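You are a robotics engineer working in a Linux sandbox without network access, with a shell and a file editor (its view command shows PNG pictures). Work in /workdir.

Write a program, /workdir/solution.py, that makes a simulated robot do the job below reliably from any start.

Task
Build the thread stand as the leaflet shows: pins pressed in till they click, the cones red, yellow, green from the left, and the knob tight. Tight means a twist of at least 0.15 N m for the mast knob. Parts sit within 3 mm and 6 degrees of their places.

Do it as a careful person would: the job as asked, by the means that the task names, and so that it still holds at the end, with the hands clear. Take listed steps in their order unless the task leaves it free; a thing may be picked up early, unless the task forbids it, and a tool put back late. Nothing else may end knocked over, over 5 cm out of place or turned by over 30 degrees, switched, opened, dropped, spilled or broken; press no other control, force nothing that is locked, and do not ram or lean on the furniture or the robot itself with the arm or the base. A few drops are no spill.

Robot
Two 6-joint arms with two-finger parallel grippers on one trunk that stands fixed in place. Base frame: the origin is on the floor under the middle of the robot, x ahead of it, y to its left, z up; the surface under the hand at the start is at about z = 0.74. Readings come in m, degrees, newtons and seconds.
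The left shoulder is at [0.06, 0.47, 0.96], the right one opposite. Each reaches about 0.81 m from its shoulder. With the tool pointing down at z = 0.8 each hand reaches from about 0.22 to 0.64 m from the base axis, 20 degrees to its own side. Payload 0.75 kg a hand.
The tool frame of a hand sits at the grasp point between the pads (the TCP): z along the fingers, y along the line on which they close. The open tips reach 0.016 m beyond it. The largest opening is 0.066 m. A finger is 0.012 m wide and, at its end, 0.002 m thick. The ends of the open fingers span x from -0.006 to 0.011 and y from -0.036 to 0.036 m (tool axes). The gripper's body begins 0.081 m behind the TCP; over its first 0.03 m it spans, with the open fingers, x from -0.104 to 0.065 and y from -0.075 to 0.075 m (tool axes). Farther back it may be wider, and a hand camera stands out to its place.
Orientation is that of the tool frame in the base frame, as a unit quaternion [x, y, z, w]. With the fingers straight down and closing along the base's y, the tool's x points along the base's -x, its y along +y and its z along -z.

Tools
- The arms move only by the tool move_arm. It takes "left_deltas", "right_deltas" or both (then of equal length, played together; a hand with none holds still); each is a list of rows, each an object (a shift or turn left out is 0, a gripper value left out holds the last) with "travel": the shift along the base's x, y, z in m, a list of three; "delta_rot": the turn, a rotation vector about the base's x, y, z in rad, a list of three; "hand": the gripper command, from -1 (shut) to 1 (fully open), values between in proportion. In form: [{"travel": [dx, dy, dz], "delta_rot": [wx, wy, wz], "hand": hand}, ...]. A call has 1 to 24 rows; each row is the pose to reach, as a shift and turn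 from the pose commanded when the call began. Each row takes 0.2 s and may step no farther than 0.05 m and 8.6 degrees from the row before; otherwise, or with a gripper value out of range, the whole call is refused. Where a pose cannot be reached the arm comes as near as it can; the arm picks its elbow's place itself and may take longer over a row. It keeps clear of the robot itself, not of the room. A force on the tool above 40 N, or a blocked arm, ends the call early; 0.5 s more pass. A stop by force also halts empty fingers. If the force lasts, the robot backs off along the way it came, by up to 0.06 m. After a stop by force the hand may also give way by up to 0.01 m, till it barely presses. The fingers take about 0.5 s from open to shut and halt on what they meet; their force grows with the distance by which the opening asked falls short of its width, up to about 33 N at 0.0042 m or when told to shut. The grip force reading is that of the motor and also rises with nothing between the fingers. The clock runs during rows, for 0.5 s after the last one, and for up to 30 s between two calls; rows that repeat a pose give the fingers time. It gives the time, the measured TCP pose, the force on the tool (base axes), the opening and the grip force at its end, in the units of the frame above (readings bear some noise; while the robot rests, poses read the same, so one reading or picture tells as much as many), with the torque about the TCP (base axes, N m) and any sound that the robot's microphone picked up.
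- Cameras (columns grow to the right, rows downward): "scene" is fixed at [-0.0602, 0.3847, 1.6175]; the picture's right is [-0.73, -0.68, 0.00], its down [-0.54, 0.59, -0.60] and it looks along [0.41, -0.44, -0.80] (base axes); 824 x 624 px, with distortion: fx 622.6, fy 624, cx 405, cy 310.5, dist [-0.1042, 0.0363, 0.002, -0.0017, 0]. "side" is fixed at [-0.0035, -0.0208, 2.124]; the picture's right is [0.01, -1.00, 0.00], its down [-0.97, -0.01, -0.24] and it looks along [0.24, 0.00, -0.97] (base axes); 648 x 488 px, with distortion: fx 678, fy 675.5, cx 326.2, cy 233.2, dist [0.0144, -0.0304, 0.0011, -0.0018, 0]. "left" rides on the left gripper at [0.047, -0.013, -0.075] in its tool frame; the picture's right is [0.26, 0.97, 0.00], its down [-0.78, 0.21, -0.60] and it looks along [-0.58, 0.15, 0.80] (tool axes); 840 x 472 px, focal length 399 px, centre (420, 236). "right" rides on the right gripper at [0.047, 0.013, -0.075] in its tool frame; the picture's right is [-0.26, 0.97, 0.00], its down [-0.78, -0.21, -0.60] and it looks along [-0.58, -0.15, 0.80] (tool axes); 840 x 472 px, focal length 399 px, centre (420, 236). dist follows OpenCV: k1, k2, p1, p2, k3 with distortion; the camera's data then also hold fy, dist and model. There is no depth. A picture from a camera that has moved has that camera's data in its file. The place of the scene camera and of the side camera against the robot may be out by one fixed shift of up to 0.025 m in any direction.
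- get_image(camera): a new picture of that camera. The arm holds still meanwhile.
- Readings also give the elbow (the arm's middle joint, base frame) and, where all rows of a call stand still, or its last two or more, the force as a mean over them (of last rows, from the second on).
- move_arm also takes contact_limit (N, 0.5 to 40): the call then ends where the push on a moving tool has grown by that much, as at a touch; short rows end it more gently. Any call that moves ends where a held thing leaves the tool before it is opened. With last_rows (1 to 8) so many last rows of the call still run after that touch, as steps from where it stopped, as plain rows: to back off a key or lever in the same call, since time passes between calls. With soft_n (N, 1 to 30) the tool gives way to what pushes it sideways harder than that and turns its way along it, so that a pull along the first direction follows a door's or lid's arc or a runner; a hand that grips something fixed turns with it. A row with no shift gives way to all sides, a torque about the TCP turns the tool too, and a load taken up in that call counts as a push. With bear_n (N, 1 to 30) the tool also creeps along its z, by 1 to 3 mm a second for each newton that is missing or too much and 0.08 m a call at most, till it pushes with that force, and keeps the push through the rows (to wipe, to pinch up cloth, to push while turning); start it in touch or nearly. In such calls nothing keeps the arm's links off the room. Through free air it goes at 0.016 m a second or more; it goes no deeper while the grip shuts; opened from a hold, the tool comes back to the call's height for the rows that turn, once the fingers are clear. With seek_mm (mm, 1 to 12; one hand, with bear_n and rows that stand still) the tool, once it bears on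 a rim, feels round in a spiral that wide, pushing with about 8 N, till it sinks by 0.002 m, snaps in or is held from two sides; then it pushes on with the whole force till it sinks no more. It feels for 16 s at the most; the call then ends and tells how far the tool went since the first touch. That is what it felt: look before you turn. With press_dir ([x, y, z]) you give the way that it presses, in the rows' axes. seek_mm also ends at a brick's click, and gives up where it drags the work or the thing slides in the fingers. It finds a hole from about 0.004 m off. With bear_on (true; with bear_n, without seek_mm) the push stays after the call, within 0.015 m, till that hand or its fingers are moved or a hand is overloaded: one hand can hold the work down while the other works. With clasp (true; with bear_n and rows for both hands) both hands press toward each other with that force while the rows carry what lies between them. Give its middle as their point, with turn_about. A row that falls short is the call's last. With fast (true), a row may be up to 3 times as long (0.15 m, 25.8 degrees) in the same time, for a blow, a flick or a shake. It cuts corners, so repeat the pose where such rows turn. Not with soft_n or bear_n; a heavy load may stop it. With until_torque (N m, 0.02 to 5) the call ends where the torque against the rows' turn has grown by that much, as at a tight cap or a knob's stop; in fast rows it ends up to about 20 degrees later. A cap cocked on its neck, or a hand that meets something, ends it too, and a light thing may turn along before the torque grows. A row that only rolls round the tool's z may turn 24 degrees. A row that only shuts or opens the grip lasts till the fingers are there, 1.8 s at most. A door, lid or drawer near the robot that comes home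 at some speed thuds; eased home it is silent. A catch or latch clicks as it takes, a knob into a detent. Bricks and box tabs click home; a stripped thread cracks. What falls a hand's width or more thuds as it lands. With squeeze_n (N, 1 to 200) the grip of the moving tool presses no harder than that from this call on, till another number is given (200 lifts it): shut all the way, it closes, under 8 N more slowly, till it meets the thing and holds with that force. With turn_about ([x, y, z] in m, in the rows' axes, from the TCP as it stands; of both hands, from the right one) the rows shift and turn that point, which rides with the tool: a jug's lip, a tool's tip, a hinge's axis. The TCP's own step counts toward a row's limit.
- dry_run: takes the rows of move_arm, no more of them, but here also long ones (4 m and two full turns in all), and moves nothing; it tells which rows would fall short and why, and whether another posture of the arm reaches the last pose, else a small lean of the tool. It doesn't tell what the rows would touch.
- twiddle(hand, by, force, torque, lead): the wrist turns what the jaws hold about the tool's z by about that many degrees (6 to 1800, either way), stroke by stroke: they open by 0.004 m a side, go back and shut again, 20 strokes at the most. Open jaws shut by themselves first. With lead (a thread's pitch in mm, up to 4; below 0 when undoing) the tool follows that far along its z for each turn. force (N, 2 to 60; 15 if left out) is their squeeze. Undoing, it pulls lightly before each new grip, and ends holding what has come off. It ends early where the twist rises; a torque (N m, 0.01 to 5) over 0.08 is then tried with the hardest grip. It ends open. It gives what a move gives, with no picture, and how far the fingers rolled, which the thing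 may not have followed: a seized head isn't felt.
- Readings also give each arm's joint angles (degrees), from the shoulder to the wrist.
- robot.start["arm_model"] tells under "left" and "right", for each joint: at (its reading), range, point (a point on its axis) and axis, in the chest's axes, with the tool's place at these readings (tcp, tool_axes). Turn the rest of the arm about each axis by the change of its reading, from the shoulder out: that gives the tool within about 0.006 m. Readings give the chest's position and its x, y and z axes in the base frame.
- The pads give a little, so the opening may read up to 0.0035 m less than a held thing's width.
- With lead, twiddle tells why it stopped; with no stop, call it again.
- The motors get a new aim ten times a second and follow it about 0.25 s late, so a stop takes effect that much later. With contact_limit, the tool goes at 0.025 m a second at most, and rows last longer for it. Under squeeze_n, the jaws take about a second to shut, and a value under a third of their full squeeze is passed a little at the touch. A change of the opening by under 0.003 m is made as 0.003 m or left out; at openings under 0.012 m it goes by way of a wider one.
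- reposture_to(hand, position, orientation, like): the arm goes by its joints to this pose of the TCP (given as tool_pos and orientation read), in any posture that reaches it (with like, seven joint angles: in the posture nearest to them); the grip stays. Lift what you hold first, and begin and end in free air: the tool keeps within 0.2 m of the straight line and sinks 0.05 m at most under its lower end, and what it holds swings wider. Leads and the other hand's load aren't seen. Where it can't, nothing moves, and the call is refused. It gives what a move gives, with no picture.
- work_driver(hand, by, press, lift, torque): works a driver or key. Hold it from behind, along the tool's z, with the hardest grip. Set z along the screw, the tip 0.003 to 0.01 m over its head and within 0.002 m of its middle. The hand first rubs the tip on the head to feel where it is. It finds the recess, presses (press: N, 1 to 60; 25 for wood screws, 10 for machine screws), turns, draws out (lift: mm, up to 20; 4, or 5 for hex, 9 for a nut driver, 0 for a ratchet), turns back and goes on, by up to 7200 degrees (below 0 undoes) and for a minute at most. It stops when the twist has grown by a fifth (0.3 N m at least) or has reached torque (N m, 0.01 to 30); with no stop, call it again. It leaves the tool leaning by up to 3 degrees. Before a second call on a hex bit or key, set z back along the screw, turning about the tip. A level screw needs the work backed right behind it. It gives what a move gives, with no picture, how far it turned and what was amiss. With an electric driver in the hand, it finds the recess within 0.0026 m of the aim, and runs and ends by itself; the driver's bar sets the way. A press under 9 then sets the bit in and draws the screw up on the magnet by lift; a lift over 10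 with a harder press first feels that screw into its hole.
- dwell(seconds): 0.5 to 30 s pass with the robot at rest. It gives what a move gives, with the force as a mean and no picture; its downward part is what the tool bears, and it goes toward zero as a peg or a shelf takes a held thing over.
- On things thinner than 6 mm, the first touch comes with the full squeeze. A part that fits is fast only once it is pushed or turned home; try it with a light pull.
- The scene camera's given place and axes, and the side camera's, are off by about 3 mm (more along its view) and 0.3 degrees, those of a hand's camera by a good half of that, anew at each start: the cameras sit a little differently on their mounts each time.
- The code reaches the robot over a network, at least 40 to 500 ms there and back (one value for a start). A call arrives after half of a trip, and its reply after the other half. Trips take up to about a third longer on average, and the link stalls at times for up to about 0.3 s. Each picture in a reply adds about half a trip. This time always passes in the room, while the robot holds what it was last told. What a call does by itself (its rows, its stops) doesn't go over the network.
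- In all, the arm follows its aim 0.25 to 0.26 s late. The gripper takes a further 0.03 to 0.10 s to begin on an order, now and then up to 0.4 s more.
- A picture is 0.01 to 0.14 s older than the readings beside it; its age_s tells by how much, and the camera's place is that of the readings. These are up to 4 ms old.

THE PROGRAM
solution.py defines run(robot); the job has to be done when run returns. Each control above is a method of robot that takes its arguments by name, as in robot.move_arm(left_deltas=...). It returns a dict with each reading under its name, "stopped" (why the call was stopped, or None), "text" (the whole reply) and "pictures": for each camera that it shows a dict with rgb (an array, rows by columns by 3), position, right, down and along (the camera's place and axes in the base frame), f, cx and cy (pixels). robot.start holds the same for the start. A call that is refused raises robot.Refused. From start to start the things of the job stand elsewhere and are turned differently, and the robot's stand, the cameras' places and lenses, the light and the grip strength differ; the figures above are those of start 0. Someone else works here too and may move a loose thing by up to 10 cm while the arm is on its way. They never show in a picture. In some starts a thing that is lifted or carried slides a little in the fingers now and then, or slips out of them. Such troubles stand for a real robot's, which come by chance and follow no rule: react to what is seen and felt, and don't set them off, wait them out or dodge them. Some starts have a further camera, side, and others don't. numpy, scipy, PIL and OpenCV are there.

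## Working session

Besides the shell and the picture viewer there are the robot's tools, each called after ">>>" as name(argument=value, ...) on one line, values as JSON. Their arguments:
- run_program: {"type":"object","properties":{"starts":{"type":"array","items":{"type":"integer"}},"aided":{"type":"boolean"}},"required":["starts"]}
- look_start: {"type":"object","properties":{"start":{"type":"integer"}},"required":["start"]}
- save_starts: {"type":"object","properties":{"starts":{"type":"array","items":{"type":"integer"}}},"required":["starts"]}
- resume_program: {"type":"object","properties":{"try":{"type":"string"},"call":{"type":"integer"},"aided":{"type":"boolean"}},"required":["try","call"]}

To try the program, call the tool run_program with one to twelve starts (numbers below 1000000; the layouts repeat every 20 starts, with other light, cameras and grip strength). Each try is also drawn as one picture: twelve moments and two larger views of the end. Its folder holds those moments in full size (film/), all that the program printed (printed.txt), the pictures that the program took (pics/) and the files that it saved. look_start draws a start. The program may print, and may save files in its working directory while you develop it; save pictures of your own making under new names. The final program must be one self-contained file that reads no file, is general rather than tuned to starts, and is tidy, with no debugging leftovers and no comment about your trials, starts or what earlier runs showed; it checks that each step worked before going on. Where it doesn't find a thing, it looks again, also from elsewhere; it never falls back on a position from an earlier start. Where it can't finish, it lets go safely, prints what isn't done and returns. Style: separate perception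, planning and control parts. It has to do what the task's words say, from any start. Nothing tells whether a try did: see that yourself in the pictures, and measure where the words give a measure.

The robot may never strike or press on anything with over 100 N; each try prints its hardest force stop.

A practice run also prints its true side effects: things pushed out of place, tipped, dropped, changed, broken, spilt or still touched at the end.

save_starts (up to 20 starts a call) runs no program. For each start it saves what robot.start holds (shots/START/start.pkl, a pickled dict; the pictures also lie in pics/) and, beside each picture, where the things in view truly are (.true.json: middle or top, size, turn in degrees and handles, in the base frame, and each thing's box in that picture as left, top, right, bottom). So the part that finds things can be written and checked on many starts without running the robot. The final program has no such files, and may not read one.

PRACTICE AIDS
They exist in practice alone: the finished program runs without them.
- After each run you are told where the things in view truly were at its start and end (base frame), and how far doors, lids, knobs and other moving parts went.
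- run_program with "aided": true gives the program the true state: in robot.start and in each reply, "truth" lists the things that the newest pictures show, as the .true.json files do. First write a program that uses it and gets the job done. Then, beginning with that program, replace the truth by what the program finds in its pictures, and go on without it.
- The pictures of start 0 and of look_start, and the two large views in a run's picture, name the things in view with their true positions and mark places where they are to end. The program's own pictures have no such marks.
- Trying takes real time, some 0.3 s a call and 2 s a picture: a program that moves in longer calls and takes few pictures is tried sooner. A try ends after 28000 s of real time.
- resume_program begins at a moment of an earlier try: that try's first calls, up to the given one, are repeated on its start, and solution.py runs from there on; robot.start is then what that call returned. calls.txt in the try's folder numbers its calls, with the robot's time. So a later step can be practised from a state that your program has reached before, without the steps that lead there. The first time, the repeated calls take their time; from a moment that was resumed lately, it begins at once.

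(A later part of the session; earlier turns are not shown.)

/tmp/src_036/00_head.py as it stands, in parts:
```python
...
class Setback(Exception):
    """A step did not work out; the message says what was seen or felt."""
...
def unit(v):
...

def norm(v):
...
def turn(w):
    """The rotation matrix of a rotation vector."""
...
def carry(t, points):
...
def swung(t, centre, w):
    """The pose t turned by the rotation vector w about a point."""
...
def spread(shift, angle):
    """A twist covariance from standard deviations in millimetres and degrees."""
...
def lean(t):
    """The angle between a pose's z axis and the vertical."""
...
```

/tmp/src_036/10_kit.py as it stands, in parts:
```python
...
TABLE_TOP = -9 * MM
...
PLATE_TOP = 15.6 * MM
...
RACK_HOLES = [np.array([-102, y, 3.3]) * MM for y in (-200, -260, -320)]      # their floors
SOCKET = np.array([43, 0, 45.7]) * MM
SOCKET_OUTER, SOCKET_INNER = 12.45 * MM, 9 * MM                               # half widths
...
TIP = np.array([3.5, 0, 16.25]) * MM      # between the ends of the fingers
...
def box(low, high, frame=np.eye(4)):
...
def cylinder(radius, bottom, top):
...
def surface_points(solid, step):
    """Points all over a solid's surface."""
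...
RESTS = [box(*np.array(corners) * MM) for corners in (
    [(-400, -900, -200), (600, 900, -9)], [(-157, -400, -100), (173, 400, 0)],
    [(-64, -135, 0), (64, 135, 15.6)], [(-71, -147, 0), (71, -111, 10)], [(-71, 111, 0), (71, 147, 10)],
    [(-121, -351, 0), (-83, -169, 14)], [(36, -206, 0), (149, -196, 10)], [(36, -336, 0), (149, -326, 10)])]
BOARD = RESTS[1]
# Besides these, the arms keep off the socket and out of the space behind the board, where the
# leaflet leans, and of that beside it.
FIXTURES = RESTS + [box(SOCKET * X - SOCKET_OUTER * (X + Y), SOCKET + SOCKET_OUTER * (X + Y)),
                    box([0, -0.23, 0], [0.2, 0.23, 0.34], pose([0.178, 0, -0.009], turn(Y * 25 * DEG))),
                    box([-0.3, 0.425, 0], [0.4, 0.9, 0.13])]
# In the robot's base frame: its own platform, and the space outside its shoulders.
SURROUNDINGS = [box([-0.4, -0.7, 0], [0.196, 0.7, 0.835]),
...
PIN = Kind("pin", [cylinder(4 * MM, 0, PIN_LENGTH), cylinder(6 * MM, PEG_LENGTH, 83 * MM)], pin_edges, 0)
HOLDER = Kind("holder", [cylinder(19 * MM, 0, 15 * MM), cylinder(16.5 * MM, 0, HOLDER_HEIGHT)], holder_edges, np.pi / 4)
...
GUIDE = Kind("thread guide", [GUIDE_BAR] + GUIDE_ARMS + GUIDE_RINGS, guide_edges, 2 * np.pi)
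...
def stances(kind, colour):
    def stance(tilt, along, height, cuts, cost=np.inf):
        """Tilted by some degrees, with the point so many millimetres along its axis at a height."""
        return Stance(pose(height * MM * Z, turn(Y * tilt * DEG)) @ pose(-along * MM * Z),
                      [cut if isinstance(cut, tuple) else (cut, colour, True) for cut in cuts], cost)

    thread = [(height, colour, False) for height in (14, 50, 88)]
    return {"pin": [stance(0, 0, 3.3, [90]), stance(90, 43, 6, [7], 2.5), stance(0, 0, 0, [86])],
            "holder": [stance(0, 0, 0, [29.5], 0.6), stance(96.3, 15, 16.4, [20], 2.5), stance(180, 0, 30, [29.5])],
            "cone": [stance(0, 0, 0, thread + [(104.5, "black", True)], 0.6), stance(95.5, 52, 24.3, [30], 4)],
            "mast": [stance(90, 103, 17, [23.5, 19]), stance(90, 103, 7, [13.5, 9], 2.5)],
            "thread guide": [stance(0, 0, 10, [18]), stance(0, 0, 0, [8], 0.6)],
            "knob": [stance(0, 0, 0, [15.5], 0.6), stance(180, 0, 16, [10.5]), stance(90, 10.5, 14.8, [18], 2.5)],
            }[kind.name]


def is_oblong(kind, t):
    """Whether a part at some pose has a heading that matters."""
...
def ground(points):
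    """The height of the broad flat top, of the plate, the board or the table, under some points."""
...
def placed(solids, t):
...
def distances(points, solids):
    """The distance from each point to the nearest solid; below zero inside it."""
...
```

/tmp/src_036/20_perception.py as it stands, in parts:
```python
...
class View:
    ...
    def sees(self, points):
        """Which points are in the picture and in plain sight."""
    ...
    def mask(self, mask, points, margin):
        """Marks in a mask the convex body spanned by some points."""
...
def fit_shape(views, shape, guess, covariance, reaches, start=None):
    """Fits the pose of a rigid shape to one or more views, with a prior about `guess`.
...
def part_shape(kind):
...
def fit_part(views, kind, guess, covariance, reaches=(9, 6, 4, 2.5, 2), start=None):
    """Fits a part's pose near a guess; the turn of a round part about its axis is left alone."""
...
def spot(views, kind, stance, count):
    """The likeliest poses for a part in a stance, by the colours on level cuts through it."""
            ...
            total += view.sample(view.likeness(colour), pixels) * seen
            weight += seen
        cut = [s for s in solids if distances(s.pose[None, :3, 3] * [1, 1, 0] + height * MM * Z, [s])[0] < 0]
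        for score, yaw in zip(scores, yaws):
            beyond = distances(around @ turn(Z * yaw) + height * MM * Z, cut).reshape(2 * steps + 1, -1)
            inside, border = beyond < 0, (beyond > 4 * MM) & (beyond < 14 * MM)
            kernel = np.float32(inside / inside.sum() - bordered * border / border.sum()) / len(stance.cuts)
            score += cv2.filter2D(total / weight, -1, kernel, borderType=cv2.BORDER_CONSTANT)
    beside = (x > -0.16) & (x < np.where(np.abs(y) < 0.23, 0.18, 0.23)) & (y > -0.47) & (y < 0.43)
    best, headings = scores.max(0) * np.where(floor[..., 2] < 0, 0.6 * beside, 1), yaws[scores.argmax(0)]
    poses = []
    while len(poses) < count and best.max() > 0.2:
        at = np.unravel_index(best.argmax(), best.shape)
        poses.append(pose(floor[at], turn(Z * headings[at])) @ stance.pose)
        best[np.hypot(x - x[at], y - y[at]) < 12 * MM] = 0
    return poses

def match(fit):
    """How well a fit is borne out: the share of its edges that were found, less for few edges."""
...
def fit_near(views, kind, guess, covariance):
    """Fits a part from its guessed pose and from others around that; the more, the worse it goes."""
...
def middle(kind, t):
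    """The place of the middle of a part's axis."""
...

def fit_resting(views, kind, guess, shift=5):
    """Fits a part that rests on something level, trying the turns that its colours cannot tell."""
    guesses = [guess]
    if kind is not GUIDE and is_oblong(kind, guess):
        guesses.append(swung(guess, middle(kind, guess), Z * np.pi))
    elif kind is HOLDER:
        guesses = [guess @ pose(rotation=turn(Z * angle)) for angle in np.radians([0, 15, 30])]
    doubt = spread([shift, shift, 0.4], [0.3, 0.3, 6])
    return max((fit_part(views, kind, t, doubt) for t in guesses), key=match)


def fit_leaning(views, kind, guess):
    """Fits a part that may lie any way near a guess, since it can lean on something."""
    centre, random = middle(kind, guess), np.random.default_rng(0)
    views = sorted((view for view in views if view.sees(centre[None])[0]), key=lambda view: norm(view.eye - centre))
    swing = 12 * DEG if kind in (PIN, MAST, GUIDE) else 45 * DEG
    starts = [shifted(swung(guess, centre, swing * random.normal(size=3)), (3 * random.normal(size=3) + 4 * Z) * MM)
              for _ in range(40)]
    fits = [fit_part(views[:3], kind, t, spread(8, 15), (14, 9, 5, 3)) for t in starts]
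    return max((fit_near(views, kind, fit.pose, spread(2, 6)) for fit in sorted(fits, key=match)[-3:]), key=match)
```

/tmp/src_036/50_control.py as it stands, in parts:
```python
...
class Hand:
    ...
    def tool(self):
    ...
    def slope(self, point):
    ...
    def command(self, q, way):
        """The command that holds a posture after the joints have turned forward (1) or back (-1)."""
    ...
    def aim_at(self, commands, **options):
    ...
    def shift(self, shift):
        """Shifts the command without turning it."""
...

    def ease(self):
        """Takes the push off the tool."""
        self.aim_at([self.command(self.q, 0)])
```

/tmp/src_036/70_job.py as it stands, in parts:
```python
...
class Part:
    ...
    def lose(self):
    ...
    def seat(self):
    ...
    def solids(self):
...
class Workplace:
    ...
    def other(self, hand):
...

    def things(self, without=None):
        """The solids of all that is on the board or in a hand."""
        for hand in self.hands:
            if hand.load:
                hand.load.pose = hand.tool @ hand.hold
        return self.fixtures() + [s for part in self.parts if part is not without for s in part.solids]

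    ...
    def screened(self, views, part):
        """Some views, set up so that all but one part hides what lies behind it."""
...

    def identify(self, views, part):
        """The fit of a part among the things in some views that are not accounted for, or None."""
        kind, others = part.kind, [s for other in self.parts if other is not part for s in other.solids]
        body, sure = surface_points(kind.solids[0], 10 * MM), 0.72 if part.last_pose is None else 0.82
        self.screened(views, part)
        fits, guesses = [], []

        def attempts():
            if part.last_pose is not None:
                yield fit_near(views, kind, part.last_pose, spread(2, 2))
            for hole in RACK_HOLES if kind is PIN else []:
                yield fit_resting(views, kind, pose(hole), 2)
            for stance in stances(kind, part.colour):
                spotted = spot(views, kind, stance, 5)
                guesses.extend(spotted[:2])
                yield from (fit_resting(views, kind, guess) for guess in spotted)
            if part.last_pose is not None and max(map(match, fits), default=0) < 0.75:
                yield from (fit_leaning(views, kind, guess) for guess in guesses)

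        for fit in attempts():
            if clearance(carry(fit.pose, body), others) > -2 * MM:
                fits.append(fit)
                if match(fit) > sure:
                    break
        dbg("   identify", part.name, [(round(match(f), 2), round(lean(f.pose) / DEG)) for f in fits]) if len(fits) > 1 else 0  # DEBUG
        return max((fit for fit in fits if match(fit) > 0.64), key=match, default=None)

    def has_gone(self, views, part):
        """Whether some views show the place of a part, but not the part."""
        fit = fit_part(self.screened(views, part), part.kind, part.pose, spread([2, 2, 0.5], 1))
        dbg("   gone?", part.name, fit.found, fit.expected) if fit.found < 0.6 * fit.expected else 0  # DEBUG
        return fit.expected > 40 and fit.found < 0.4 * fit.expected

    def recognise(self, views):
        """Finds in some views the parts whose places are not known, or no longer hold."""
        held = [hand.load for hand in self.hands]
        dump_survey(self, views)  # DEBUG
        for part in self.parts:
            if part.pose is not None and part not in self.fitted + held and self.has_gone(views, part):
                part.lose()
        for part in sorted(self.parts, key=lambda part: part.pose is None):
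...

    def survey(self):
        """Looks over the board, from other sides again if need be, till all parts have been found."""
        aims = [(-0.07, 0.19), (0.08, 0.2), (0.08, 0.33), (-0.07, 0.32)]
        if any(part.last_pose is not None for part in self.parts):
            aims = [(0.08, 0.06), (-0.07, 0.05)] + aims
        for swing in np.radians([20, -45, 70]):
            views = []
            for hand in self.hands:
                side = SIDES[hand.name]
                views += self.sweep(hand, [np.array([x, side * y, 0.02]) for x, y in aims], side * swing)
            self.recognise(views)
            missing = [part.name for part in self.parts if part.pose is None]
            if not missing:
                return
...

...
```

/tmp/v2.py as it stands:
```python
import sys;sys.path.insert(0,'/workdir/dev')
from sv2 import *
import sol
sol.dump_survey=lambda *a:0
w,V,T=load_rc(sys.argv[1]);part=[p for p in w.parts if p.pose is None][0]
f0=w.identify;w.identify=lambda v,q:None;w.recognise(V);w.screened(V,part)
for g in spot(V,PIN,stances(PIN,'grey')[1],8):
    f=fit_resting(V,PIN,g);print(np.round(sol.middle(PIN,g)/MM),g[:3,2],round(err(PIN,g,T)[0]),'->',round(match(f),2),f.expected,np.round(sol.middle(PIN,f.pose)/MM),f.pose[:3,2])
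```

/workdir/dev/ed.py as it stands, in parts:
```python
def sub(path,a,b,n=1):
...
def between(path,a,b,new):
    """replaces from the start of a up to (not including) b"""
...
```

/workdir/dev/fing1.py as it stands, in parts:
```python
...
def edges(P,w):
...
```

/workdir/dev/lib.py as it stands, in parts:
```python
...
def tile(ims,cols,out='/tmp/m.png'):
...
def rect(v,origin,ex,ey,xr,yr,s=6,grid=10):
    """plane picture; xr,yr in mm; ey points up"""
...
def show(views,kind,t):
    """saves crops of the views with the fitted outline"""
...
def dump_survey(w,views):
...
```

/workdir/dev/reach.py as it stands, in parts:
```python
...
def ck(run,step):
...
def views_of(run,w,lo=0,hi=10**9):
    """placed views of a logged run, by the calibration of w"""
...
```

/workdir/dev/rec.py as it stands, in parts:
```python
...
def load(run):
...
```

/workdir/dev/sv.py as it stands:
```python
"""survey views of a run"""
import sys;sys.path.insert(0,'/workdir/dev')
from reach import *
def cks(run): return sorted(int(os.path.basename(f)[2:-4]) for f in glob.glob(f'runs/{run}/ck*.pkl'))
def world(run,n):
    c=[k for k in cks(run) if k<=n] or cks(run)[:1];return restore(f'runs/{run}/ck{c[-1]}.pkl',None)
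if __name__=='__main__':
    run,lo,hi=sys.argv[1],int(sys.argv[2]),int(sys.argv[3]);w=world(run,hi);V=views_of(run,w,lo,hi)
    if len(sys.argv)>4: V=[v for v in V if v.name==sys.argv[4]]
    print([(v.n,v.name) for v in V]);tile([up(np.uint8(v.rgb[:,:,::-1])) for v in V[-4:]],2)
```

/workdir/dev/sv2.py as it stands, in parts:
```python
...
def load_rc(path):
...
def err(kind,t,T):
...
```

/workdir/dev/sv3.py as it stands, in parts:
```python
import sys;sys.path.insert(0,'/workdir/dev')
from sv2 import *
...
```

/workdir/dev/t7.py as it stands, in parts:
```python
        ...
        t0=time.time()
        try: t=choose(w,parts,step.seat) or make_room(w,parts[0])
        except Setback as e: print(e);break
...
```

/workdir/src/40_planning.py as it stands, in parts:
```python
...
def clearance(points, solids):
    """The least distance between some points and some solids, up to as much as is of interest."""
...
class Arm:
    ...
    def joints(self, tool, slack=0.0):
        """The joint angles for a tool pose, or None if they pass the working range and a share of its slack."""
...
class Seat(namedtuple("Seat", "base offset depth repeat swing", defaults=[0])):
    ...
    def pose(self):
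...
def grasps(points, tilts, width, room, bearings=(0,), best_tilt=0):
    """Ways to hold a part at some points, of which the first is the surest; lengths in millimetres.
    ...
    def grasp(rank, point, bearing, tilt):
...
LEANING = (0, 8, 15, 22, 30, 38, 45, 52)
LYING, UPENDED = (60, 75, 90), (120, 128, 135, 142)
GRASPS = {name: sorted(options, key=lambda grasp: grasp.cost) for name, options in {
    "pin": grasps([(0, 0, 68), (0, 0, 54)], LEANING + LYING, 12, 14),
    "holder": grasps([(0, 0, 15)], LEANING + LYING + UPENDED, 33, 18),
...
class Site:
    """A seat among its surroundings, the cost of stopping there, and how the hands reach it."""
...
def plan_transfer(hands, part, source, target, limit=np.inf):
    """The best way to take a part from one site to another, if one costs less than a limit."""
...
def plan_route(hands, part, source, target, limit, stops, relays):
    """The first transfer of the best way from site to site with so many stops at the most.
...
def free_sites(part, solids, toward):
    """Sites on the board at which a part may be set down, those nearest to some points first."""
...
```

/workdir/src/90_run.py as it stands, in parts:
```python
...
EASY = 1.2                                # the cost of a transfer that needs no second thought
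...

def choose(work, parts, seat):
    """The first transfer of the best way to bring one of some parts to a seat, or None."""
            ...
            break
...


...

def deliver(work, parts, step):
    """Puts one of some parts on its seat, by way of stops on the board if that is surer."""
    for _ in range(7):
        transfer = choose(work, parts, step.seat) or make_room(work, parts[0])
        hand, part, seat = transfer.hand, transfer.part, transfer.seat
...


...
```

```bash
cd /workdir; cat > /tmp/e2.py <<'EOF'
import sys;sys.path.insert(0,'/workdir/dev')
from ed import *
between('50_control.py','    def ease(self):','', '''    def ease(self):
        """Takes the push off the tool, and takes it back down if it rises."""
        height = self.tool[2, 3]
        self.aim_at([self.command(self.q, 0.7 * np.clip(-self.slope(TIP)[2] / 0.15, -1, 1))])
        for _ in range(4):
            if self.tool[2, 3] > height + 0.8 * MM:
                dbg("      risen", (self.tool[2, 3] - height) / MM)  # DEBUG
                self.shift(-3 * MM * Z)
''')
sub('10_kit.py','''"pin": [stance(0, 0, 3.3, [90]), stance(90, 43, 6, [7], 2.5), stance(0, 0, 0, [86])],''',
 '''"pin": [stance(0, 0, 3.3, [90]), stance(90, 43, 6, [7], 2.5), stance(90, 43, 24, [25]),
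                    stance(0, 0, 0, [86])],''')
between('70_job.py','    def identify(','    def survey(','''    def identify(self, views, part):
        """The fit of a part among the things in some views that are not accounted for, or None."""
        kind, others = part.kind, [s for other in self.parts if other is not part for s in other.solids]
        body, sure = surface_points(kind.solids[0], 10 * MM), 0.72 if part.last_pose is None else 0.82
        self.screened(views, part)
        fits, guesses = [], []

        def attempts():
            if part.last_pose is not None:
                yield fit_near(views, kind, part.last_pose, spread(2, 2))
            for hole in RACK_HOLES if kind is PIN else []:
                yield fit_resting(views, kind, pose(hole), 2)
            for stance in stances(kind, part.colour):
                spotted = spot(views, kind, stance, 5)
                guesses.extend(spotted[:2])
                yield from (fit_resting(views, kind, guess) for guess in spotted)
            if part.last_pose is not None and max(map(match, fits), default=0) < 0.72:
                yield from (fit_leaning(views, kind, guess) for guess in guesses)

        def is_possible(t):
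            return clearance(carry(t, body), others) > -4 * MM and clearance(middle(kind, t)[None], RESTS) > 2 * MM

        for fit in attempts():
            if is_possible(fit.pose):
                fits.append(fit)
                if match(fit) > sure:
                    break
        dbg("   identify", part.name, [(round(match(f), 2), round(lean(f.pose) / DEG)) for f in fits]) if len(fits) > 1 else 0  # DEBUG
        best = max(fits, key=match, default=None)
        if best and part.last_pose is not None:
            best = fit_either_way(views, kind, best.pose, spread(2, 4))
        return best if best and match(best) > 0.62 else None

    def recheck(self, views, part):
        """Measures a part anew if some views show its place, and gives it up for lost if it is not there."""
        fit = fit_near(self.screened(views, part), part.kind, part.pose, spread([2, 2, 0.4], [0.3, 0.3, 2]))
        dbg("   recheck", part.name, round(match(fit), 2), fit.expected, gap(fit.pose, part.pose) / TWIST_UNITS) if match(fit) < 0.7 or norm(gap(fit.pose, part.pose)[:3]) > 2 * MM else 0  # DEBUG
        if match(fit) > 0.6:
            part.pose = fit.pose
        elif fit.expected > 60:
            part.lose()

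    def recognise(self, views):
        """Finds in some views the parts whose places are not known, or no longer hold."""
        held = [hand.load for hand in self.hands]
        dump_survey(self, views)  # DEBUG
        for part in self.parts:
            if part.pose is not None and part not in self.fitted + held:
                self.recheck(views, part)
        for part in sorted(self.parts, key=lambda part: part.pose is None):
            fit = self.identify(views, part) if part.pose is None else None
            if fit:
                moved = part.last_pose is None or norm(gap(fit.pose, part.last_pose)[:3]) > 8 * MM
                part.pose, part.depth = fit.pose, 0 if moved else part.depth
                dbg("   found", part.name, round(match(fit), 2), part.place / MM, lean(fit.pose) / DEG, show(views, part.kind, fit.pose)) if part.last_pose is not None else 0  # DEBUG
            for view, solid in product(views, part.solids):
                view.mask(view.taken, surface_points(solid, 50 * MM), 2)

''')
between('20_perception.py','def fit_resting(','def fit_leaning','''def fit_either_way(views, kind, guess, covariance):
    """Fits a part as guessed, and also turned in the ways that its colours cannot tell."""
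    guesses = [guess]
    if kind is not GUIDE and is_oblong(kind, guess):
        guesses.append(swung(guess, middle(kind, guess), np.pi * unit(Z - guess[2, 2] * guess[:3, 2])))
    elif kind is HOLDER:
        guesses = [guess @ pose(rotation=turn(Z * angle)) for angle in np.radians([0, 15, 30])]
    fits = [fit_part(views, kind, t, covariance) for t in guesses]
    dbg("   ways", [round(match(f), 2) for f in fits]) if covariance[3, 3] > (2 * DEG) ** 2 else 0  # DEBUG
    return max(fits, key=match)


def fit_resting(views, kind, guess, shift=5):
    """Fits a part that rests on something level."""
    return fit_either_way(views, kind, guess, spread([shift, shift, 0.4], [0.3, 0.3, 6]))


''')
EOF
python3 /tmp/e2.py; python3 dev/sv3.py -v runs/037_start16/rc272.pkl runs/037_start19/rc234.pkl runs/037_start21/rc93.pkl runs/037_start18/rc233.pkl 2>&1 | cut -c1-400
```

```text
   recheck holder 0.85 194 [ 7.52  2.75  0.58  0.13  0.02 -0.99]
   identify pin [(0.24, 19), (0.32, 0), (0.27, 0), (0.13, 0), (0.33, 0), (0.37, 0), (0.36, 0), (0.2, 0), (0.39, 0), (0.78, 90), (0.63, 90), (0.52, 90), (0.53, 90), (0.5, 90), (0.52, 90), (0.53, 90), (0.57, 90), (0.38, 0), (0.32, 0), (0.36, 0), (0.3, 0), (0.34, 0)]
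   ways [0.79, 0.65]
   found pin 0.79 [ -78.71 -347.61    5.87] 90.48638352982091 None
037_start16/rc272.pkl 20s pin:0.79/0.8 t90/90
   identify pin [(0.39, 7), (0.24, 0), (0.33, 0), (0.27, 0), (0.29, 0), (0.3, 0), (0.16, 0), (0.12, 0), (0.3, 0), (0.33, 90), (0.37, 90), (0.35, 90), (0.44, 90), (0.49, 90), (0.3, 0), (0.28, 0), (0.15, 0), (0.36, 0), (0.11, 0), (0.47, 14), (0.47, 17), (0.85, 75)]
   ways [0.84, 0.73]
   found pin 0.84 [-106.11 -324.25   16.33] 74.73059177887217 None
037_start19/rc234.pkl 62s pin:0.84/0.8 t75/75
   identify pin [(0.45, 10), (0.43, 0), (0.74, 0), (0.81, 0), (0.3, 0), (0.4, 0), (0.35, 0), (0.36, 0), (0.27, 0), (0.54, 90), (0.57, 91), (0.47, 90), (0.44, 90), (0.52, 90), (0.58, 90), (0.41, 90), (0.47, 89), (0.54, 90), (0.31, 0), (0.34, 0), (0.39, 0), (0.37, 0), (0.2, 0)]
   ways [0.81]
   found pin 0.81 [-101.88 -320.24    3.48] 0.17335881634946607 None
037_start21/rc93.pkl 22s pin:0.81/1.0 t0/0
   identify pin [(0.27, 5), (0.29, 0), (0.27, 0), (0.8, 0), (0.19, 0), (0.19, 0), (0.25, 0), (0.23, 0), (0.25, 0), (0.75, 90), (0.59, 90), (0.57, 90), (0.47, 90), (0.41, 90), (0.44, 90), (0.37, 90), (0.32, 90), (0.15, 0), (0.25, 0), (0.22, 0), (0.17, 0), (0.14, 0)]
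   ways [0.77]
   found pin 0.77 [-101.96 -320.42    3.51] 0.19473211090321593 None
037_start18/rc233.pkl 21s pin:0.77/1.1 t0/0
```

```bash
cd /workdir; python3 - <<'EOF'
import sys;sys.path.insert(0,'/workdir/dev')
from ed import *
sub('70_job.py','''        kind, others = part.kind, [s for other in self.parts if other is not part for s in other.solids]
''','''        kind, others = part.kind, [s for other in self.parts for s in other.solids]
        twins = [s for other in self.parts if other.kind is kind for s in other.solids]
''')
sub('70_job.py','''            return clearance(carry(t, body), others) > -4 * MM and clearance(middle(kind, t)[None], RESTS) > 2 * MM
''','''            return (clearance(carry(t, body), others) > -4 * MM
                    and clearance(middle(kind, t)[None], RESTS + twins) > 2 * MM)
''')
sub('40_planning.py','''    "pin": grasps([(0, 0, 68), (0, 0, 54)], LEANING + LYING, 12, 14),''','''    "pin": (grasps([(0, 0, 68), (0, 0, 54)], LEANING + LYING, 12, 14)
            + grasps([(0, 0, z) for z in (43, 30, 76, 18)], LYING, 12, 9)),''')
EOF
(python3 dev/sv3.py runs/037_start*/rc*.pkl > /tmp/a.txt 2>&1 &) ; timeout 560 python3 dev/sv3.py runs/036_start*/rc*.pkl 2>&1 | cut -c1-250; cut -c1-250 /tmp/a.txt
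```

```text
036_start12/rc43.pkl 9s red:0.90/0.9 yel:0.94/1.0 gre:0.90/0.8 thr:0.88/0.6 mas:0.83/0.9 hol:0.91/0.6 hol:0.88/0.8 hol:0.88/0.5 kno:0.84/0.6 pin:0.89/0.9 pin:0.89/1.0 pin:0.84/1.1
036_start15/rc354.pkl 77s hol:0.82/0.5 t52/55
036_start15/rc44.pkl 12s red:0.94/0.7 yel:0.96/0.9 gre:0.91/0.7 thr:0.88/1.1 mas:0.85/0.8 hol:0.83/0.3 hol:0.90/0.3 hol:0.84/0.5 kno:0.88/0.6 pin:0.88/0.6 pin:0.78/0.9 pin:0.80/0.8
036_start16/rc241.pkl 25s pin:0.77/1.2 t91/90
036_start16/rc267.pkl 18s pin:0.85/1.1 t91/90
036_start16/rc44.pkl 12s red:0.94/1.0 yel:0.96/1.3 gre:0.92/0.5 thr:0.89/0.7 mas:0.83/1.1 hol:0.88/0.3 hol:0.89/0.3 hol:0.87/0.3 kno:0.89/0.5 pin:0.85/0.8 pin:0.88/0.9 pin:0.83/0.8
036_start17/rc395.pkl 4s 
036_start17/rc45.pkl 10s red:0.94/1.0 yel:0.94/1.3 gre:0.93/0.8 thr:0.88/0.9 mas:0.82/0.9 hol:0.85/0.8 hol:0.89/0.7 hol:0.83/0.5 kno:0.77/0.4 pin:0.81/0.9 pin:0.82/1.2 pin:0.79/1.0
036_start17/rc704.pkl 19s gre:0.88/0.6 t95/96
036_start17/rc912.pkl 9s kno:0.80/0.8 t1/0
036_start8/rc44.pkl 9s red:0.92/1.1 yel:0.93/1.3 gre:0.95/1.2 thr:0.90/0.9 mas:0.80/1.2 hol:0.89/0.4 hol:0.84/0.5 hol:0.87/0.3 kno:0.85/0.5 pin:0.88/0.9 pin:0.86/1.2 pin:0.82/1.0
036_start9/rc44.pkl 10s red:0.94/1.1 yel:0.95/1.1 gre:0.88/0.7 thr:0.91/0.9 mas:0.86/1.1 hol:0.87/0.4 hol:0.83/0.4 hol:0.79/0.3 kno:0.78/0.6 pin:0.85/0.8 pin:0.88/0.9 pin:0.83/0.8
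```

```bash
cd /workdir; sleep 120; cut -c1-250 /tmp/a.txt; pgrep -f sv3
```

```text
8194
```

```bash
cd /workdir; sleep 100; cut -c1-250 /tmp/a.txt; pgrep -f sv3; timeout 450 python3 -u dev/t7.py runs/037_start16/rc272.pkl runs/037_start21/rc93.pkl runs/037_start18/rc233.pkl 2>&1 | grep -v "^runs\|identify\|ways" | cut -c1-260
```

```text
8194
   recheck holder 0.85 194 [ 7.52  2.75  0.58  0.13  0.02 -0.99]
   found pin 0.79 [ -78.71 -347.61    5.87] 90.48638352982091 None
  fetch pin right 6.22 4.65 [ 41.14  29.   112.74  -6.14  53.86 -18.6 ] [  31.05   59.32   71.37   71.17   91.04 -133.94] 
    time 24.7
   found pin 0.7 [194.53 189.72  26.6 ] 97.40961384028097 None
no hand can bring the pin to its place
   found pin 0.74 [-28.71   7.12  21.24] 89.67198578111602 None
  fetch pin left 13.75 5.85 [ 46.8   32.75  99.76  19.34  40.04 -74.31] [ 44.77  57.61  53.66 -12.05  57.22  48.27] ('relay', array([163.,  -8.,   6.]), array([-1.,  0.,  0.]))
    time 42.6
  fetch pin left 5.11 4.5 [  51.37   48.73   76.83  -36.3    39.27 -105.41] [  32.     49.95   81.97   59.28   77.81 -134.09] 
    time 17.3
```

```bash
cd /workdir; cut -c1-250 /tmp/a.txt; cat > /tmp/v3.py <<'EOF'
import sys;sys.path.insert(0,'/workdir/dev')
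from sv2 import *
w,V,T=load_rc('runs/037_start21/rc93.pkl');ims=[]
for c in ([-64,-135,10],[64,-135,10]):
    c=np.array(c)*MM;vs=sorted([v for v in V if v.sees(c[None]+[[-.02,0,0],[.02,0,0],[0,-.02,0],[0,.02,0]]).all()],key=lambda v:-unit(v.eye-c)[2])[:2]
    ims+=[rect(v,c,-Y,X,(-30,30),(-30,30),6) for v in vs]
tile(ims,4)
EOF
python3 /tmp/v3.py
```

```text
037_start15/rc418.pkl 14s hol:0.90/0.8 t1/0
037_start15/rc44.pkl 9s red:0.93/1.0 yel:0.95/1.0 gre:0.91/0.7 thr:0.89/0.9 mas:0.86/0.8 hol:0.87/0.3 hol:0.90/0.2 hol:0.86/0.3 kno:0.88/0.6 pin:0.87/0.7 pin:0.83/0.9 pin:0.79/0.9
037_start15/rc671.pkl 15s red:0.89/0.8 t95/96
037_start15/rc92.pkl 43s pin:0.88/0.6 t106/105
037_start16/rc272.pkl 24s pin:0.79/0.8 t90/90
037_start16/rc314.pkl 25s pin:0.77/0.8 t91/90
037_start16/rc340.pkl 22s pin:0.82/0.3 t90/90
037_start16/rc43.pkl 10s red:0.94/0.9 yel:0.95/1.4 gre:0.91/0.4 thr:0.88/0.6 mas:0.84/0.9 hol:0.92/0.2 hol:0.88/0.3 hol:0.87/0.2 kno:0.88/0.4 pin:0.84/0.6 pin:0.88/0.5 pin:0.87/0.7
037_start18/rc233.pkl 25s pin:0.74/0.5 t90/90
037_start18/rc43.pkl 10s red:0.92/0.8 yel:0.94/1.0 gre:0.92/0.9 thr:0.89/0.9 mas:0.84/1.0 hol:0.87/0.3 hol:0.89/0.4 hol:0.89/0.2 kno:0.87/0.5 pin:0.85/0.6 pin:0.88/0.8 pin:0.80/0.8
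037_start18/rc91.pkl 8s pin:0.82/1.2 t0/0
037_start19/rc234.pkl 76s pin:0.84/0.8 t75/75
037_start19/rc44.pkl 9s red:0.96/1.4 yel:0.93/0.9 gre:0.92/1.3 thr:0.90/0.9 mas:0.83/1.0 hol:0.85/0.3 hol:0.82/0.5 hol:0.81/0.5 kno:0.77/0.2 pin:0.88/0.7 pin:0.86/0.8 pin:0.78/0.5
037_start20/rc167.pkl 15s pin:0.91/1.4 t0/0
037_start20/rc43.pkl 9s red:0.92/0.8 yel:0.91/1.0 gre:0.92/0.9 thr:0.90/0.8 mas:0.85/0.7 hol:0.89/0.4 hol:0.89/0.2 hol:0.90/0.4 kno:0.82/0.5 pin:0.77/0.9 pin:0.88/1.0 pin:0.83/0.9
037_start20/rc791.pkl 16s mas:0.85/0.7 t90/90
037_start20/rc898.pkl 20s thr:0.91/0.8 t0/0
037_start21/rc311.pkl 19s hol:0.91/0.4 t1/0
037_start21/rc45.pkl 10s red:0.95/1.1 yel:0.94/1.2 gre:0.89/0.9 thr:0.90/1.1 mas:0.85/1.3 hol:0.90/0.5 hol:0.84/0.5 hol:0.88/0.2 kno:0.79/0.3 pin:0.86/0.6 pin:0.88/0.9 pin:0.83/1.0
037_start21/rc93.pkl 142s pin:0.70/390.5 t97/90
```

View /tmp/m.png

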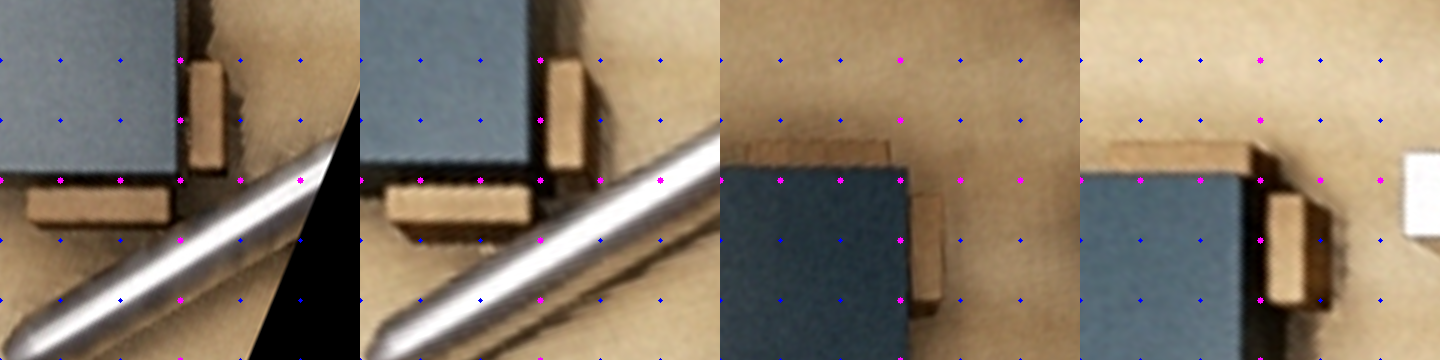

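```bash
cd /workdir; python3 - <<'EOF'
import sys;sys.path.insert(0,'/workdir/dev')
from ed import *
sub('10_kit.py','''    [(-400, -900, -200), (600, 900, -9)], [(-157, -400, -100), (173, 400, 0)],
    [(-64, -135, 0), (64, 135, 15.6)], [(-71, -147, 0), (71, -111, 10)], [(-71, 111, 0), (71, 147, 10)],
''','''    [(-400, -900, -200), (600, 900, -9)], [(-157, -400, -100), (173, 400, 0)], [(-64, -135, 0), (64, 135, 15.6)],
    [(-71, -134, 0), (71, -109, 10)], [(-71, 109, 0), (71, 134, 10)], [(-63, -143, 0), (63, 143, 10)],
''')
sub('70_job.py','RESTS + twins','FIXTURES + twins')
between('90_run.py','def choose(','def deliver(','''def choose(work, parts, seat, without=()):
    """The first transfer of the best way to bring one of some parts to a seat, or None."""
    best, shoulders = None, [hand.arm.shoulder for hand in work.hands]
    for relays in range(3):
        for part in parts:
            solids = work.things(part, *without)
            stops = free_sites(part, solids, shoulders) if relays else []
            best = plan_route(work.hands, part, Site(part.seat, solids), Site(seat, solids),
                              best.cost if best else np.inf, stops, relays) or best
        if best and (relays or best.cost < EASY):
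            dbg("  fetch", best.part.name, best.hand.name, round(best.cost, 2), round(best.grasp.cost, 2), best.hand.arm.joints(best.pick) / DEG, best.hand.arm.joints(best.place) / DEG, "" if best.seat is seat else ("relay", best.seat.place / MM, best.seat.pose[:3, 2]))  # DEBUG
            break
    return best


def make_room(work, part, seat):
    """A transfer that takes the nearest loose thing away, if such things keep a part from its seat."""
    centre = middle(part.kind, part.pose)
    elbow_room = placed([cylinder(0.13, 4 * MM, 6 * MM)], pose(centre * [1, 1, 0]))
    apart = {other: distances(centre[None], other.solids)[0] for other in work.parts
             if other is not part and other not in work.fitted}
    near = sorted((other for other in apart if apart[other] < 0.12), key=apart.get)
    for other in near if choose(work, [part], seat, near) else []:
        solids = work.things(other)
        source = Site(other.seat, solids)
        for site in free_sites(other, solids + elbow_room, [other.place]):
            transfer = plan_transfer(work.hands, other, source, site, 2.5)
            if transfer:
                dbg("  make room", other.name, transfer.hand.name, round(transfer.cost, 2), other.place / MM, site.seat.place / MM)  # DEBUG
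                return transfer
    raise Setback(f"no hand can bring the {part.name} to its place")


def next_transfer(work, parts, seat):
    """Chooses what to move next; a part that has fallen on the plate goes before the others."""
    fallen = [part for part in parts if ground(part.place) == PLATE_TOP]
    return choose(work, fallen, seat) or choose(work, parts, seat) or make_room(work, parts[0], seat)


''')
sub('90_run.py','choose(work, parts, step.seat) or make_room(work, parts[0])','next_transfer(work, parts, step.seat)')
sub('70_job.py','''    def things(self, without=None):''','''    def things(self, *without):''')
sub('70_job.py','''if part is not without for s''','''if part not in without for s''')
sub('/workdir/dev/t7.py','choose(w,parts,step.seat) or make_room(w,parts[0])','next_transfer(w,parts,step.seat)')
EOF
timeout 550 python3 -u dev/t7.py runs/037_start21/rc93.pkl runs/037_start19/rc234.pkl 2>&1 | grep -v "^runs\|identify\|ways" | cut -c1-260; grep -n "STEP\|FAULT" runs/037_start{16,18,19,21}/dbg.txt | cut -c1-90; grep -A3 "FAULT" runs/037_start15/dbg.txt | head -3;  grep "fetch" runs/037_start15/dbg.txt | cut -c1-220 | head -8
```

```text
   found pin 0.7 [194.53 189.72  26.6 ] 97.40961384028097 None
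no hand can bring the pin to its place
   found pin 0.84 [-106.11 -324.25   16.33] 74.73059177887217 None
  fetch pin right 2.7 2.46 [45.06 39.25 94.65 -6.39 82.29  6.98] [  42.6    32.8    99.52   51.96   41.34 -101.58] 
    time 3.7
runs/037_start16/dbg.txt:1:STEP 0 pin 43 96.5
runs/037_start16/dbg.txt:31:STEP 1 pin 113 233.0
runs/037_start16/dbg.txt:80:STEP 2 pin 224 415.0
runs/037_start16/dbg.txt:84:  FAULT 241 ['snap']
runs/037_start18/dbg.txt:1:STEP 0 pin 43 79.5
runs/037_start18/dbg.txt:5:  FAULT 60 []
runs/037_start18/dbg.txt:38:STEP 1 pin 158 268.0
runs/037_start18/dbg.txt:99:STEP 2 pin 315 524.0
runs/037_start19/dbg.txt:1:STEP 0 pin 44 87.7
runs/037_start19/dbg.txt:31:STEP 1 pin 119 210.2
runs/037_start19/dbg.txt:60:STEP 2 pin 185 308.0
runs/037_start19/dbg.txt:64:  FAULT 202 ['snap']
runs/037_start21/dbg.txt:1:STEP 0 pin 45 87.2
runs/037_start21/dbg.txt:5:  FAULT 61 []
runs/037_start21/dbg.txt:45:STEP 1 pin 166 306.9
runs/037_start21/dbg.txt:75:STEP 2 pin 243 418.8
  FAULT 61 []
  SETBACK 61 injected drop
   identify pin [(0.4, 3), (0.31, 0), (0.15, 0), (0.34, 0), (0.3, 0), (0.12, 0), (0.23, 0), (0.71, 90), (0.72, 90), (0.52, 90), (0.26, 90), (0.33, 90), (0.16, 0), (0.3, 0), (0.15, 0), (0.31, 0), (0.17, 0), (0.64, 3), (0.45, 11), (0.88, 106)]
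  fetch pin left 0.69 0.36 [69.06 54.69 45.93  4.15 64.57 -9.5 ] [ 49.24  18.62 112.11 -11.26  38.04  41.25] 
  fetch pin left 2.01 1.44 [70.71 57.98 43.32  4.92 49.12 -8.46] [ 58.87  21.79 111.81 -39.49  46.36 100.71] 
  fetch pin right 0.63 0.36 [ 57.42   6.55 132.1  -25.05  38.63  86.66] [62.97 54.19 47.26 -2.78 63.39 -0.08] 
  fetch pin left 10.56 4.65 [ 58.27  56.23  57.86  30.85  66.9  130.5 ] [65.87 41.4  84.41  2.84 54.45  2.53] ('relay', array([-149.5 ,   -6.76,    6.  ]), array([ 0.5 , -0.87,  0.  ]))
  fetch pin right 2.59 2.31 [  51.23   45.99   96.02   75.05   48.91 -133.06] [44.45 48.43 66.44 38.27 71.19 70.82] 
  fetch holder right 0.66 0.0 [ 48.11  26.38 112.6   -2.04  40.81   8.19] [65.6  43.83 78.2  -2.16 57.77 17.35] ('relay', array([-100.,  -96.,    0.]), array([0., 0., 1.]))
  fetch holder right 0.67 0.0 [50.24 39.07 87.65 -2.21 53.21 15.56] [65.6  43.83 78.2  -2.16 57.78 17.35] ('relay', array([-100.,  -96.,    0.]), array([0., 0., 1.]))
  fetch holder left 0.04 0.0 [ 65.5   49.2   66.85   3.11  64.88 -27.07] [ 45.38  30.14 100.97   2.34  49.52  -1.73] 
```

```bash
cd /workdir; python3 /tmp/v2.py runs/037_start21/rc93.pkl
```

```text
[ -72. -142.    6.] [-0.5   0.87  0.  ] 1 -> 0.71 308 [ -72. -143.    6.] [-0.51  0.86 -0.  ]
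[ -78. -130.    6.] [ 0.5  -0.87  0.  ] 14 -> 0.56 309 [ -77. -135.    6.] [ 0.5  -0.86  0.  ]
[ -66. -154.    6.] [-0.5   0.87  0.  ] 12 -> 0.55 300 [ -67. -153.    4.] [-0.51  0.86 -0.01]
[ -86. -120.    6.] [ 0.5  -0.87  0.  ] 26 -> 0.48 285 [ -86. -120.    5.] [ 0.49 -0.87 -0.01]
[ -58. -164.    6.] [-0.5   0.87  0.  ] 25 -> 0.44 298 [ -60. -164.    6.] [-0.51  0.86 -0.  ]
[ -92. -108.    6.] [ 0.5  -0.87  0.  ] 40 -> 0.43 278 [ -92. -108.    6.] [-0.48  0.88 -0.  ]
[ -56. -176.    6.] [-0.42  0.91  0.  ] 36 -> 0.41 291 [ -56. -176.    5.] [-0.41  0.91 -0.01]
[-58. -88.  22.] [ 0.09 -1.    0.  ] 58 -> 0.31 297 [-60. -93.  21.] [ 0.05 -1.   -0.  ]
```

```bash
cd /workdir; cat > /tmp/v4.py <<'EOF'
import sys;sys.path.insert(0,'/workdir/dev')
from sv2 import *
import sol
sol.dump_survey=lambda *a:0;sol.dbg=lambda *a:0
for path in sys.argv[1:]:
    w,V,T=load_rc(path);part=[p for p in w.parts if p.pose is None][0]
    f0=w.identify;w.identify=lambda v,q:None;w.recognise(V);w.screened(V,part);F=[]
    for st in stances(PIN,'grey')[1:3]:
        G=spot(V,PIN,st,12)
        F+=[fit_resting(V,PIN,g) for g in G]+[fit_leaning(V,PIN,g) for g in G[:2]+G[-2:]]
    print(path)
    for f in sorted(F,key=match)[-6:][::-1]:
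        c=sol.middle(PIN,f.pose);vs=sorted((v for v in V if v.sees(c[None])[0]),key=lambda v:norm(v.eye-c))
        o=[match(fit_part(vs[:k],PIN,f.pose,spread(1,1),(3,2))) for k in(2,3,4)]
        ends=lambda eye:[t._replace(edges=t.edges[(t.edges[:,2]<.0115)|(t.edges[:,2]>.08)]) for t in part_shape(PIN)(eye)]
        e=fit_shape(V,ends,f.pose,spread(.01,.01),(2,));e3=fit_shape(vs[:3],ends,f.pose,spread(.01,.01),(2,))
        print('   ',np.round(c/MM),round(lean(f.pose)/DEG),'err',round(err(PIN,f.pose,T)[0]),round(match(f),2),f.expected,np.round(o,2),'ends',round(match(e),2),round(match(e3),2))
EOF
(python3 -u /tmp/v4.py runs/037_start19/rc234.pkl runs/037_start18/rc233.pkl > /tmp/b.txt &) ; python3 -u /tmp/v4.py runs/037_start21/rc93.pkl runs/037_start16/rc272.pkl; sleep 20; cat /tmp/b.txt
```

```text
runs/037_start21/rc93.pkl
    [188. 147.  22.] 85 err 390 0.73 407 [0.68 0.68 0.71] ends 0.51 0.4
    [ -72. -143.    6.] 90 err 0 0.71 308 [0.74 0.72 0.73] ends 0.77 0.69
    [ -74. -145.    7.] 92 err 3 0.69 301 [0.68 0.69 0.71] ends 0.68 0.7
    [171.  10.  10.] 94 err 287 0.62 539 [0.56 0.59 0.61] ends 0.54 0.54
    [ -79. -136.    5.] 79 err 10 0.62 236 [0.59 0.66 0.66] ends 0.54 0.53
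    [ -51. -177.   -2.] 78 err 41 0.61 127 [0. 0. 0.] ends 0.55 0.0
runs/037_start16/rc272.pkl
    [ -60. -308.    6.] 91 err 1 0.79 185 [0.76 0.78 0.78] ends 0.77 0.77
    [ -60. -309.    6.] 90 err 1 0.78 186 [0.75 0.79 0.79] ends 0.77 0.77
    [ -58. -103.    5.] 99 err 118 0.69 91 [0. 0. 0.] ends 0.62 0.0
    [ -55. -298.    6.] 90 err 12 0.68 166 [0.61 0.69 0.69] ends 0.52 0.52
    [170.  -9.  13.] 104 err 193 0.66 527 [0.61 0.67 0.69] ends 0.63 0.61
    [ -69. -315.   15.] 73 err 14 0.66 164 [0.59 0.64 0.64] ends 0.57 0.57
runs/037_start19/rc234.pkl
    [ -76. -295.   28.] 75 err 1 0.85 190 [0.81 0.85 0.85] ends 0.75 0.75
    [-59. -73.   6.] 88 err 94 0.84 64 [0. 0. 0.] ends 0.2 0.0
    [-59. -93.   6.] 90 err 110 0.78 60 [0. 0. 0.] ends 0.5 0.0
    [ -76. -295.   28.] 106 err 1 0.76 185 [0.64 0.76 0.76] ends 0.57 0.57
    [176.  29.   5.] 92 err 203 0.73 513 [0.73 0.74 0.75] ends 0.63 0.52
    [-59. -96.   8.] 95 err 112 0.7 102 [0. 0. 0.] ends 0.51 0.0
runs/037_start18/rc233.pkl
    [-58. -94.   3.] 87 err 150 0.75 45 [0. 0. 0.] ends 0.2 0.0
    [-17.  49.  22.] 90 err 0 0.75 333 [0.62 0.64 0.64] ends 0.73 0.65
    [-17.  49.  21.] 89 err 1 0.72 308 [0.6  0.67 0.65] ends 0.71 0.57
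    [-17.  49.  20.] 91 err 2 0.64 246 [0.61 0.61 0.63] ends 0.68 0.59
    [-15.  59.  22.] 78 err 11 0.64 264 [0.52 0.57 0.54] ends 0.48 0.35
    [-23.  37.  37.] 94 err 20 0.6 235 [0.48 0.6  0.6 ] ends 0.52 0.52
```

```bash
cd /workdir; python3 - <<'EOF'
import sys;sys.path.insert(0,'/workdir/dev')
from ed import *
between('10_kit.py','# Besides these, the arms','# In the robot','''# Besides these, the arms keep off the socket and out of the space behind the board, where the
# leaflet leans, and of that beside it.
LEAFLET = box([0, -0.23, 0], [0.2, 0.23, 0.34], pose([0.178, 0, TABLE_TOP], turn(Y * 25 * DEG)))
FIXTURES = RESTS + [box(SOCKET * X - SOCKET_OUTER * (X + Y), SOCKET + SOCKET_OUTER * (X + Y)), LEAFLET,
                    box([-0.3, 0.425, 0], [0.4, 0.9, 0.13])]
''')
sub('70_job.py','''            return (clearance(carry(t, body), others) > -4 * MM
                    and clearance(middle(kind, t)[None], FIXTURES + twins) > 2 * MM)
''','''            centre = middle(kind, t)[None]
            return (clearance(carry(t, body), others) > -4 * MM and clearance(centre, RESTS + twins) > 2 * MM
                    and clearance(centre, [LEAFLET]) > 18 * MM)
''')
sub('20_perception.py','np.where(np.abs(y) < 0.23, 0.18, 0.23)','np.where(np.abs(y) < 0.23, 0.168, 0.23)')
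EOF
timeout 550 python3 -u dev/t7.py runs/037_start21/rc93.pkl 2>&1 | grep -v "^runs\|identify\|ways" | cut -c1-260; grep -A22 "SETBACK 61" runs/037_start15/dbg.txt >/dev/null; awk '/STEP 2 /{f=1} /STEP 3 /{f=0} f' runs/037_start15/dbg.txt | cut -c1-170 | grep -v "press "
```

```text
   found pin 0.7 [ -94.75 -105.85    3.58] 90.14473564198971 None
no hand can bring the pin to its place
STEP 2 pin 256 424.1
  fetch pin left 10.56 4.65 [ 58.27  56.23  57.86  30.85  66.9  130.5 ] [65.87 41.4  84.41  2.84 54.45  2.53] ('relay', array([-149.5 ,   -6.76,    6.  ]), array([ 0.5 , 
   sight pin 0.76 43 [-0.94  0.45 -0.03 -0.02  0.01  0.05] [1] s011
   width 0.0106 hold err [-1.49  0.32  0.81  0.02  0.36  0.17]
   sight pin 0.71 89 [-0.55  0.43  0.49  0.03  0.02 -0.23] [1, 1, 0] s012
      lower 0.0 [ 0.18  0.49 12.72] 2.9 ([0.245, 0.036, 0.768], 90, 31.0)
      lower 0.0 [-0.53  0.45 10.07] 3.3 ([0.244, 0.036, 0.765], 90, 30.0)
      lower 0.0 [-0.4  -0.37  7.13] 2.8 ([0.245, 0.035, 0.762], 90, 31.0)
      lower 0.0 [-0.28  0.04  3.91] 2.3 ([0.245, 0.035, 0.759], 90, 30.0)
      lower 0.0 [-0.25 -0.02  0.92] 3.0 ([0.245, 0.035, 0.756], 90, 30.0)
      lower 0.0 [-0.1   0.19 -0.2 ] 8.1 ([0.245, 0.035, 0.755], 90, 31.0)
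   sight pin 0.79 109 [-0.14 -0.47 -0.4  -0.08 -0.05  0.43] [1, 1] s013
  fetch pin right 2.59 2.31 [  51.23   45.99   96.02   75.05   48.91 -133.06] [44.45 48.43 66.44 38.27 71.19 70.82] 
   sight pin 0.6 66 [-0.56 -0.04 -0.31  0.02  0.01  0.31] [1] s014
   width 0.0106 hold err [ 0.66  0.19 -0.41 -0.03  0.05 -0.03]
   sight pin 0.79 111 [-0.28 -1.15  0.63 -0.29  0.36 -0.  ] [1, 1, 1] s015
    peck [0. 0. 0.] [-0.25 -0.24 13.28] 1.2
      lower 0.0 [-0.71 -0.39 10.41] 2.3 ([0.352, -0.005, 0.808], 1, -79.0)
      lower 0.0 [-0.36 -0.28  9.77] 5.3 ([0.352, -0.005, 0.807], 1, -79.0)
      lower 0.5 [-0.27  0.23  9.09] 6.8 ([0.352, -0.004, 0.806], 1, -79.0)
      lower 1.1 [-0.09  0.6   8.71] 8.3 ([0.352, -0.004, 0.806], 1, -79.0)
      lower 1.8 [-0.23  0.58  5.97] 11.5 ([0.352, -0.004, 0.803], 2, -78.0)
      lower 0.0 [-0.04  0.54  5.81] 8.0 ([0.352, -0.004, 0.803], 2, -78.0)
      lower 0.6 [-0.04  0.53  5.83] 9.8 ([0.352, -0.004, 0.803], 2, -78.0)
      lower 1.4 [0.04 0.85 5.06] 14.1 ([0.351, -0.003, 0.802], 3, -78.0)
   sight pin 0.84 123 [-0.24 -0.13  0.27 -2.82 -1.53  0.  ] [1, 1] s016
   seated [-0.24 -0.13  4.77 -2.82 -1.53  0.04]
   press_on right [59.1  45.31 57.72 -2.17 73.8  -2.51]
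      lower 0.0 [ 0.7  -0.26  2.81] 1.8 
      lower 0.0 [ 0.68 -0.13  0.83] 1.9 
      lower 0.0 [0.6  0.27 0.55] 3.4 
      lower 1.1 [0.75 1.13 0.28] 4.2 
      lower 2.3 [1.16 2.68 0.25] 7.2 
   sight pin 0.86 116 [ 0.63 -0.23 -4.72 -0.32 -1.57  0.07] [1, 1] s017
```

```bash
cd /workdir; cat > /tmp/v5.py <<'EOF'
import sys;sys.path.insert(0,'/workdir/dev')
from reach import *
import sol
sol.dbg=lambda *a:0
for run,step,lo,hi in(('037_start15',3,256,320),('037_start16',2,272,284)):
    w,n=ck(run,step);first,start,L=rec.load('runs/'+run);D={c[0]:c[3] for c in L}
    b=np.r_[[t for t in start['truth'] if t['name']=='stand base'][0]['centre'][:2],.749]
    for v in views_of(run,w,lo,hi):
        T=[t for t in D[v.n].get('truth',[]) if t['name']=='spool pin' and t['tilt']>60]
        if not T: continue
        c=np.array(T[0]['centre'])-b;res=[]
        v.screens=[s._replace(half=s.half-.5*MM) for s in RESTS]
        for yaw in np.radians(np.arange(0,360,15)):
            g=pose(c,turn(Z*yaw)@turn(Y*T[0]['tilt']*DEG))@pose(-.0435*Z);f=fit_part([v],PIN,g,spread([2,2,.4],[.3,.3,5]));res.append((match(f),f))
        f=max(res,key=lambda r:r[0])[1];g=swung(f.pose,middle(PIN,f.pose),np.pi*unit(Z-f.pose[2,2]*f.pose[:3,2]));f2=fit_part([v],PIN,g,spread([2,2,.4],[.3,.3,2]))
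        print(run,v.n,v.name,round(norm(v.eye-c),2),np.round(f.pose[:3,2],1),f.expected,round(match(f),2),round(match(f2),2))
EOF
python3 /tmp/v5.py
```

```text
037_start15 256 right 0.22 [-0.   1.  -0.3] 22 0.62 0.56
037_start15 260 left 0.16 [ 0.   1.  -0.3] 41 0.75 0.63
037_start15 274 right 0.29 [ 0.5 -0.9 -0. ] 67 0.59 0.56
037_start15 276 right 0.29 [ 0.5 -0.9 -0. ] 66 0.56 0.49
037_start15 277 left 0.1 [ 0.5 -0.9 -0. ] 24 0.5 0.45
037_start15 289 left 0.16 [ 0.5 -0.9 -0. ] 40 0.71 0.67
037_start15 290 right 0.29 [ 0.5 -0.9  0. ] 67 0.72 0.68
037_start15 294 right 0.18 [ 0.5 -0.9 -0. ] 66 0.56 0.55
037_start16 272 right 0.31 [0.4 0.9 0. ] 55 0.57 0.53
037_start16 275 right 0.17 [0.4 0.9 0. ] 56 0.81 0.69
```

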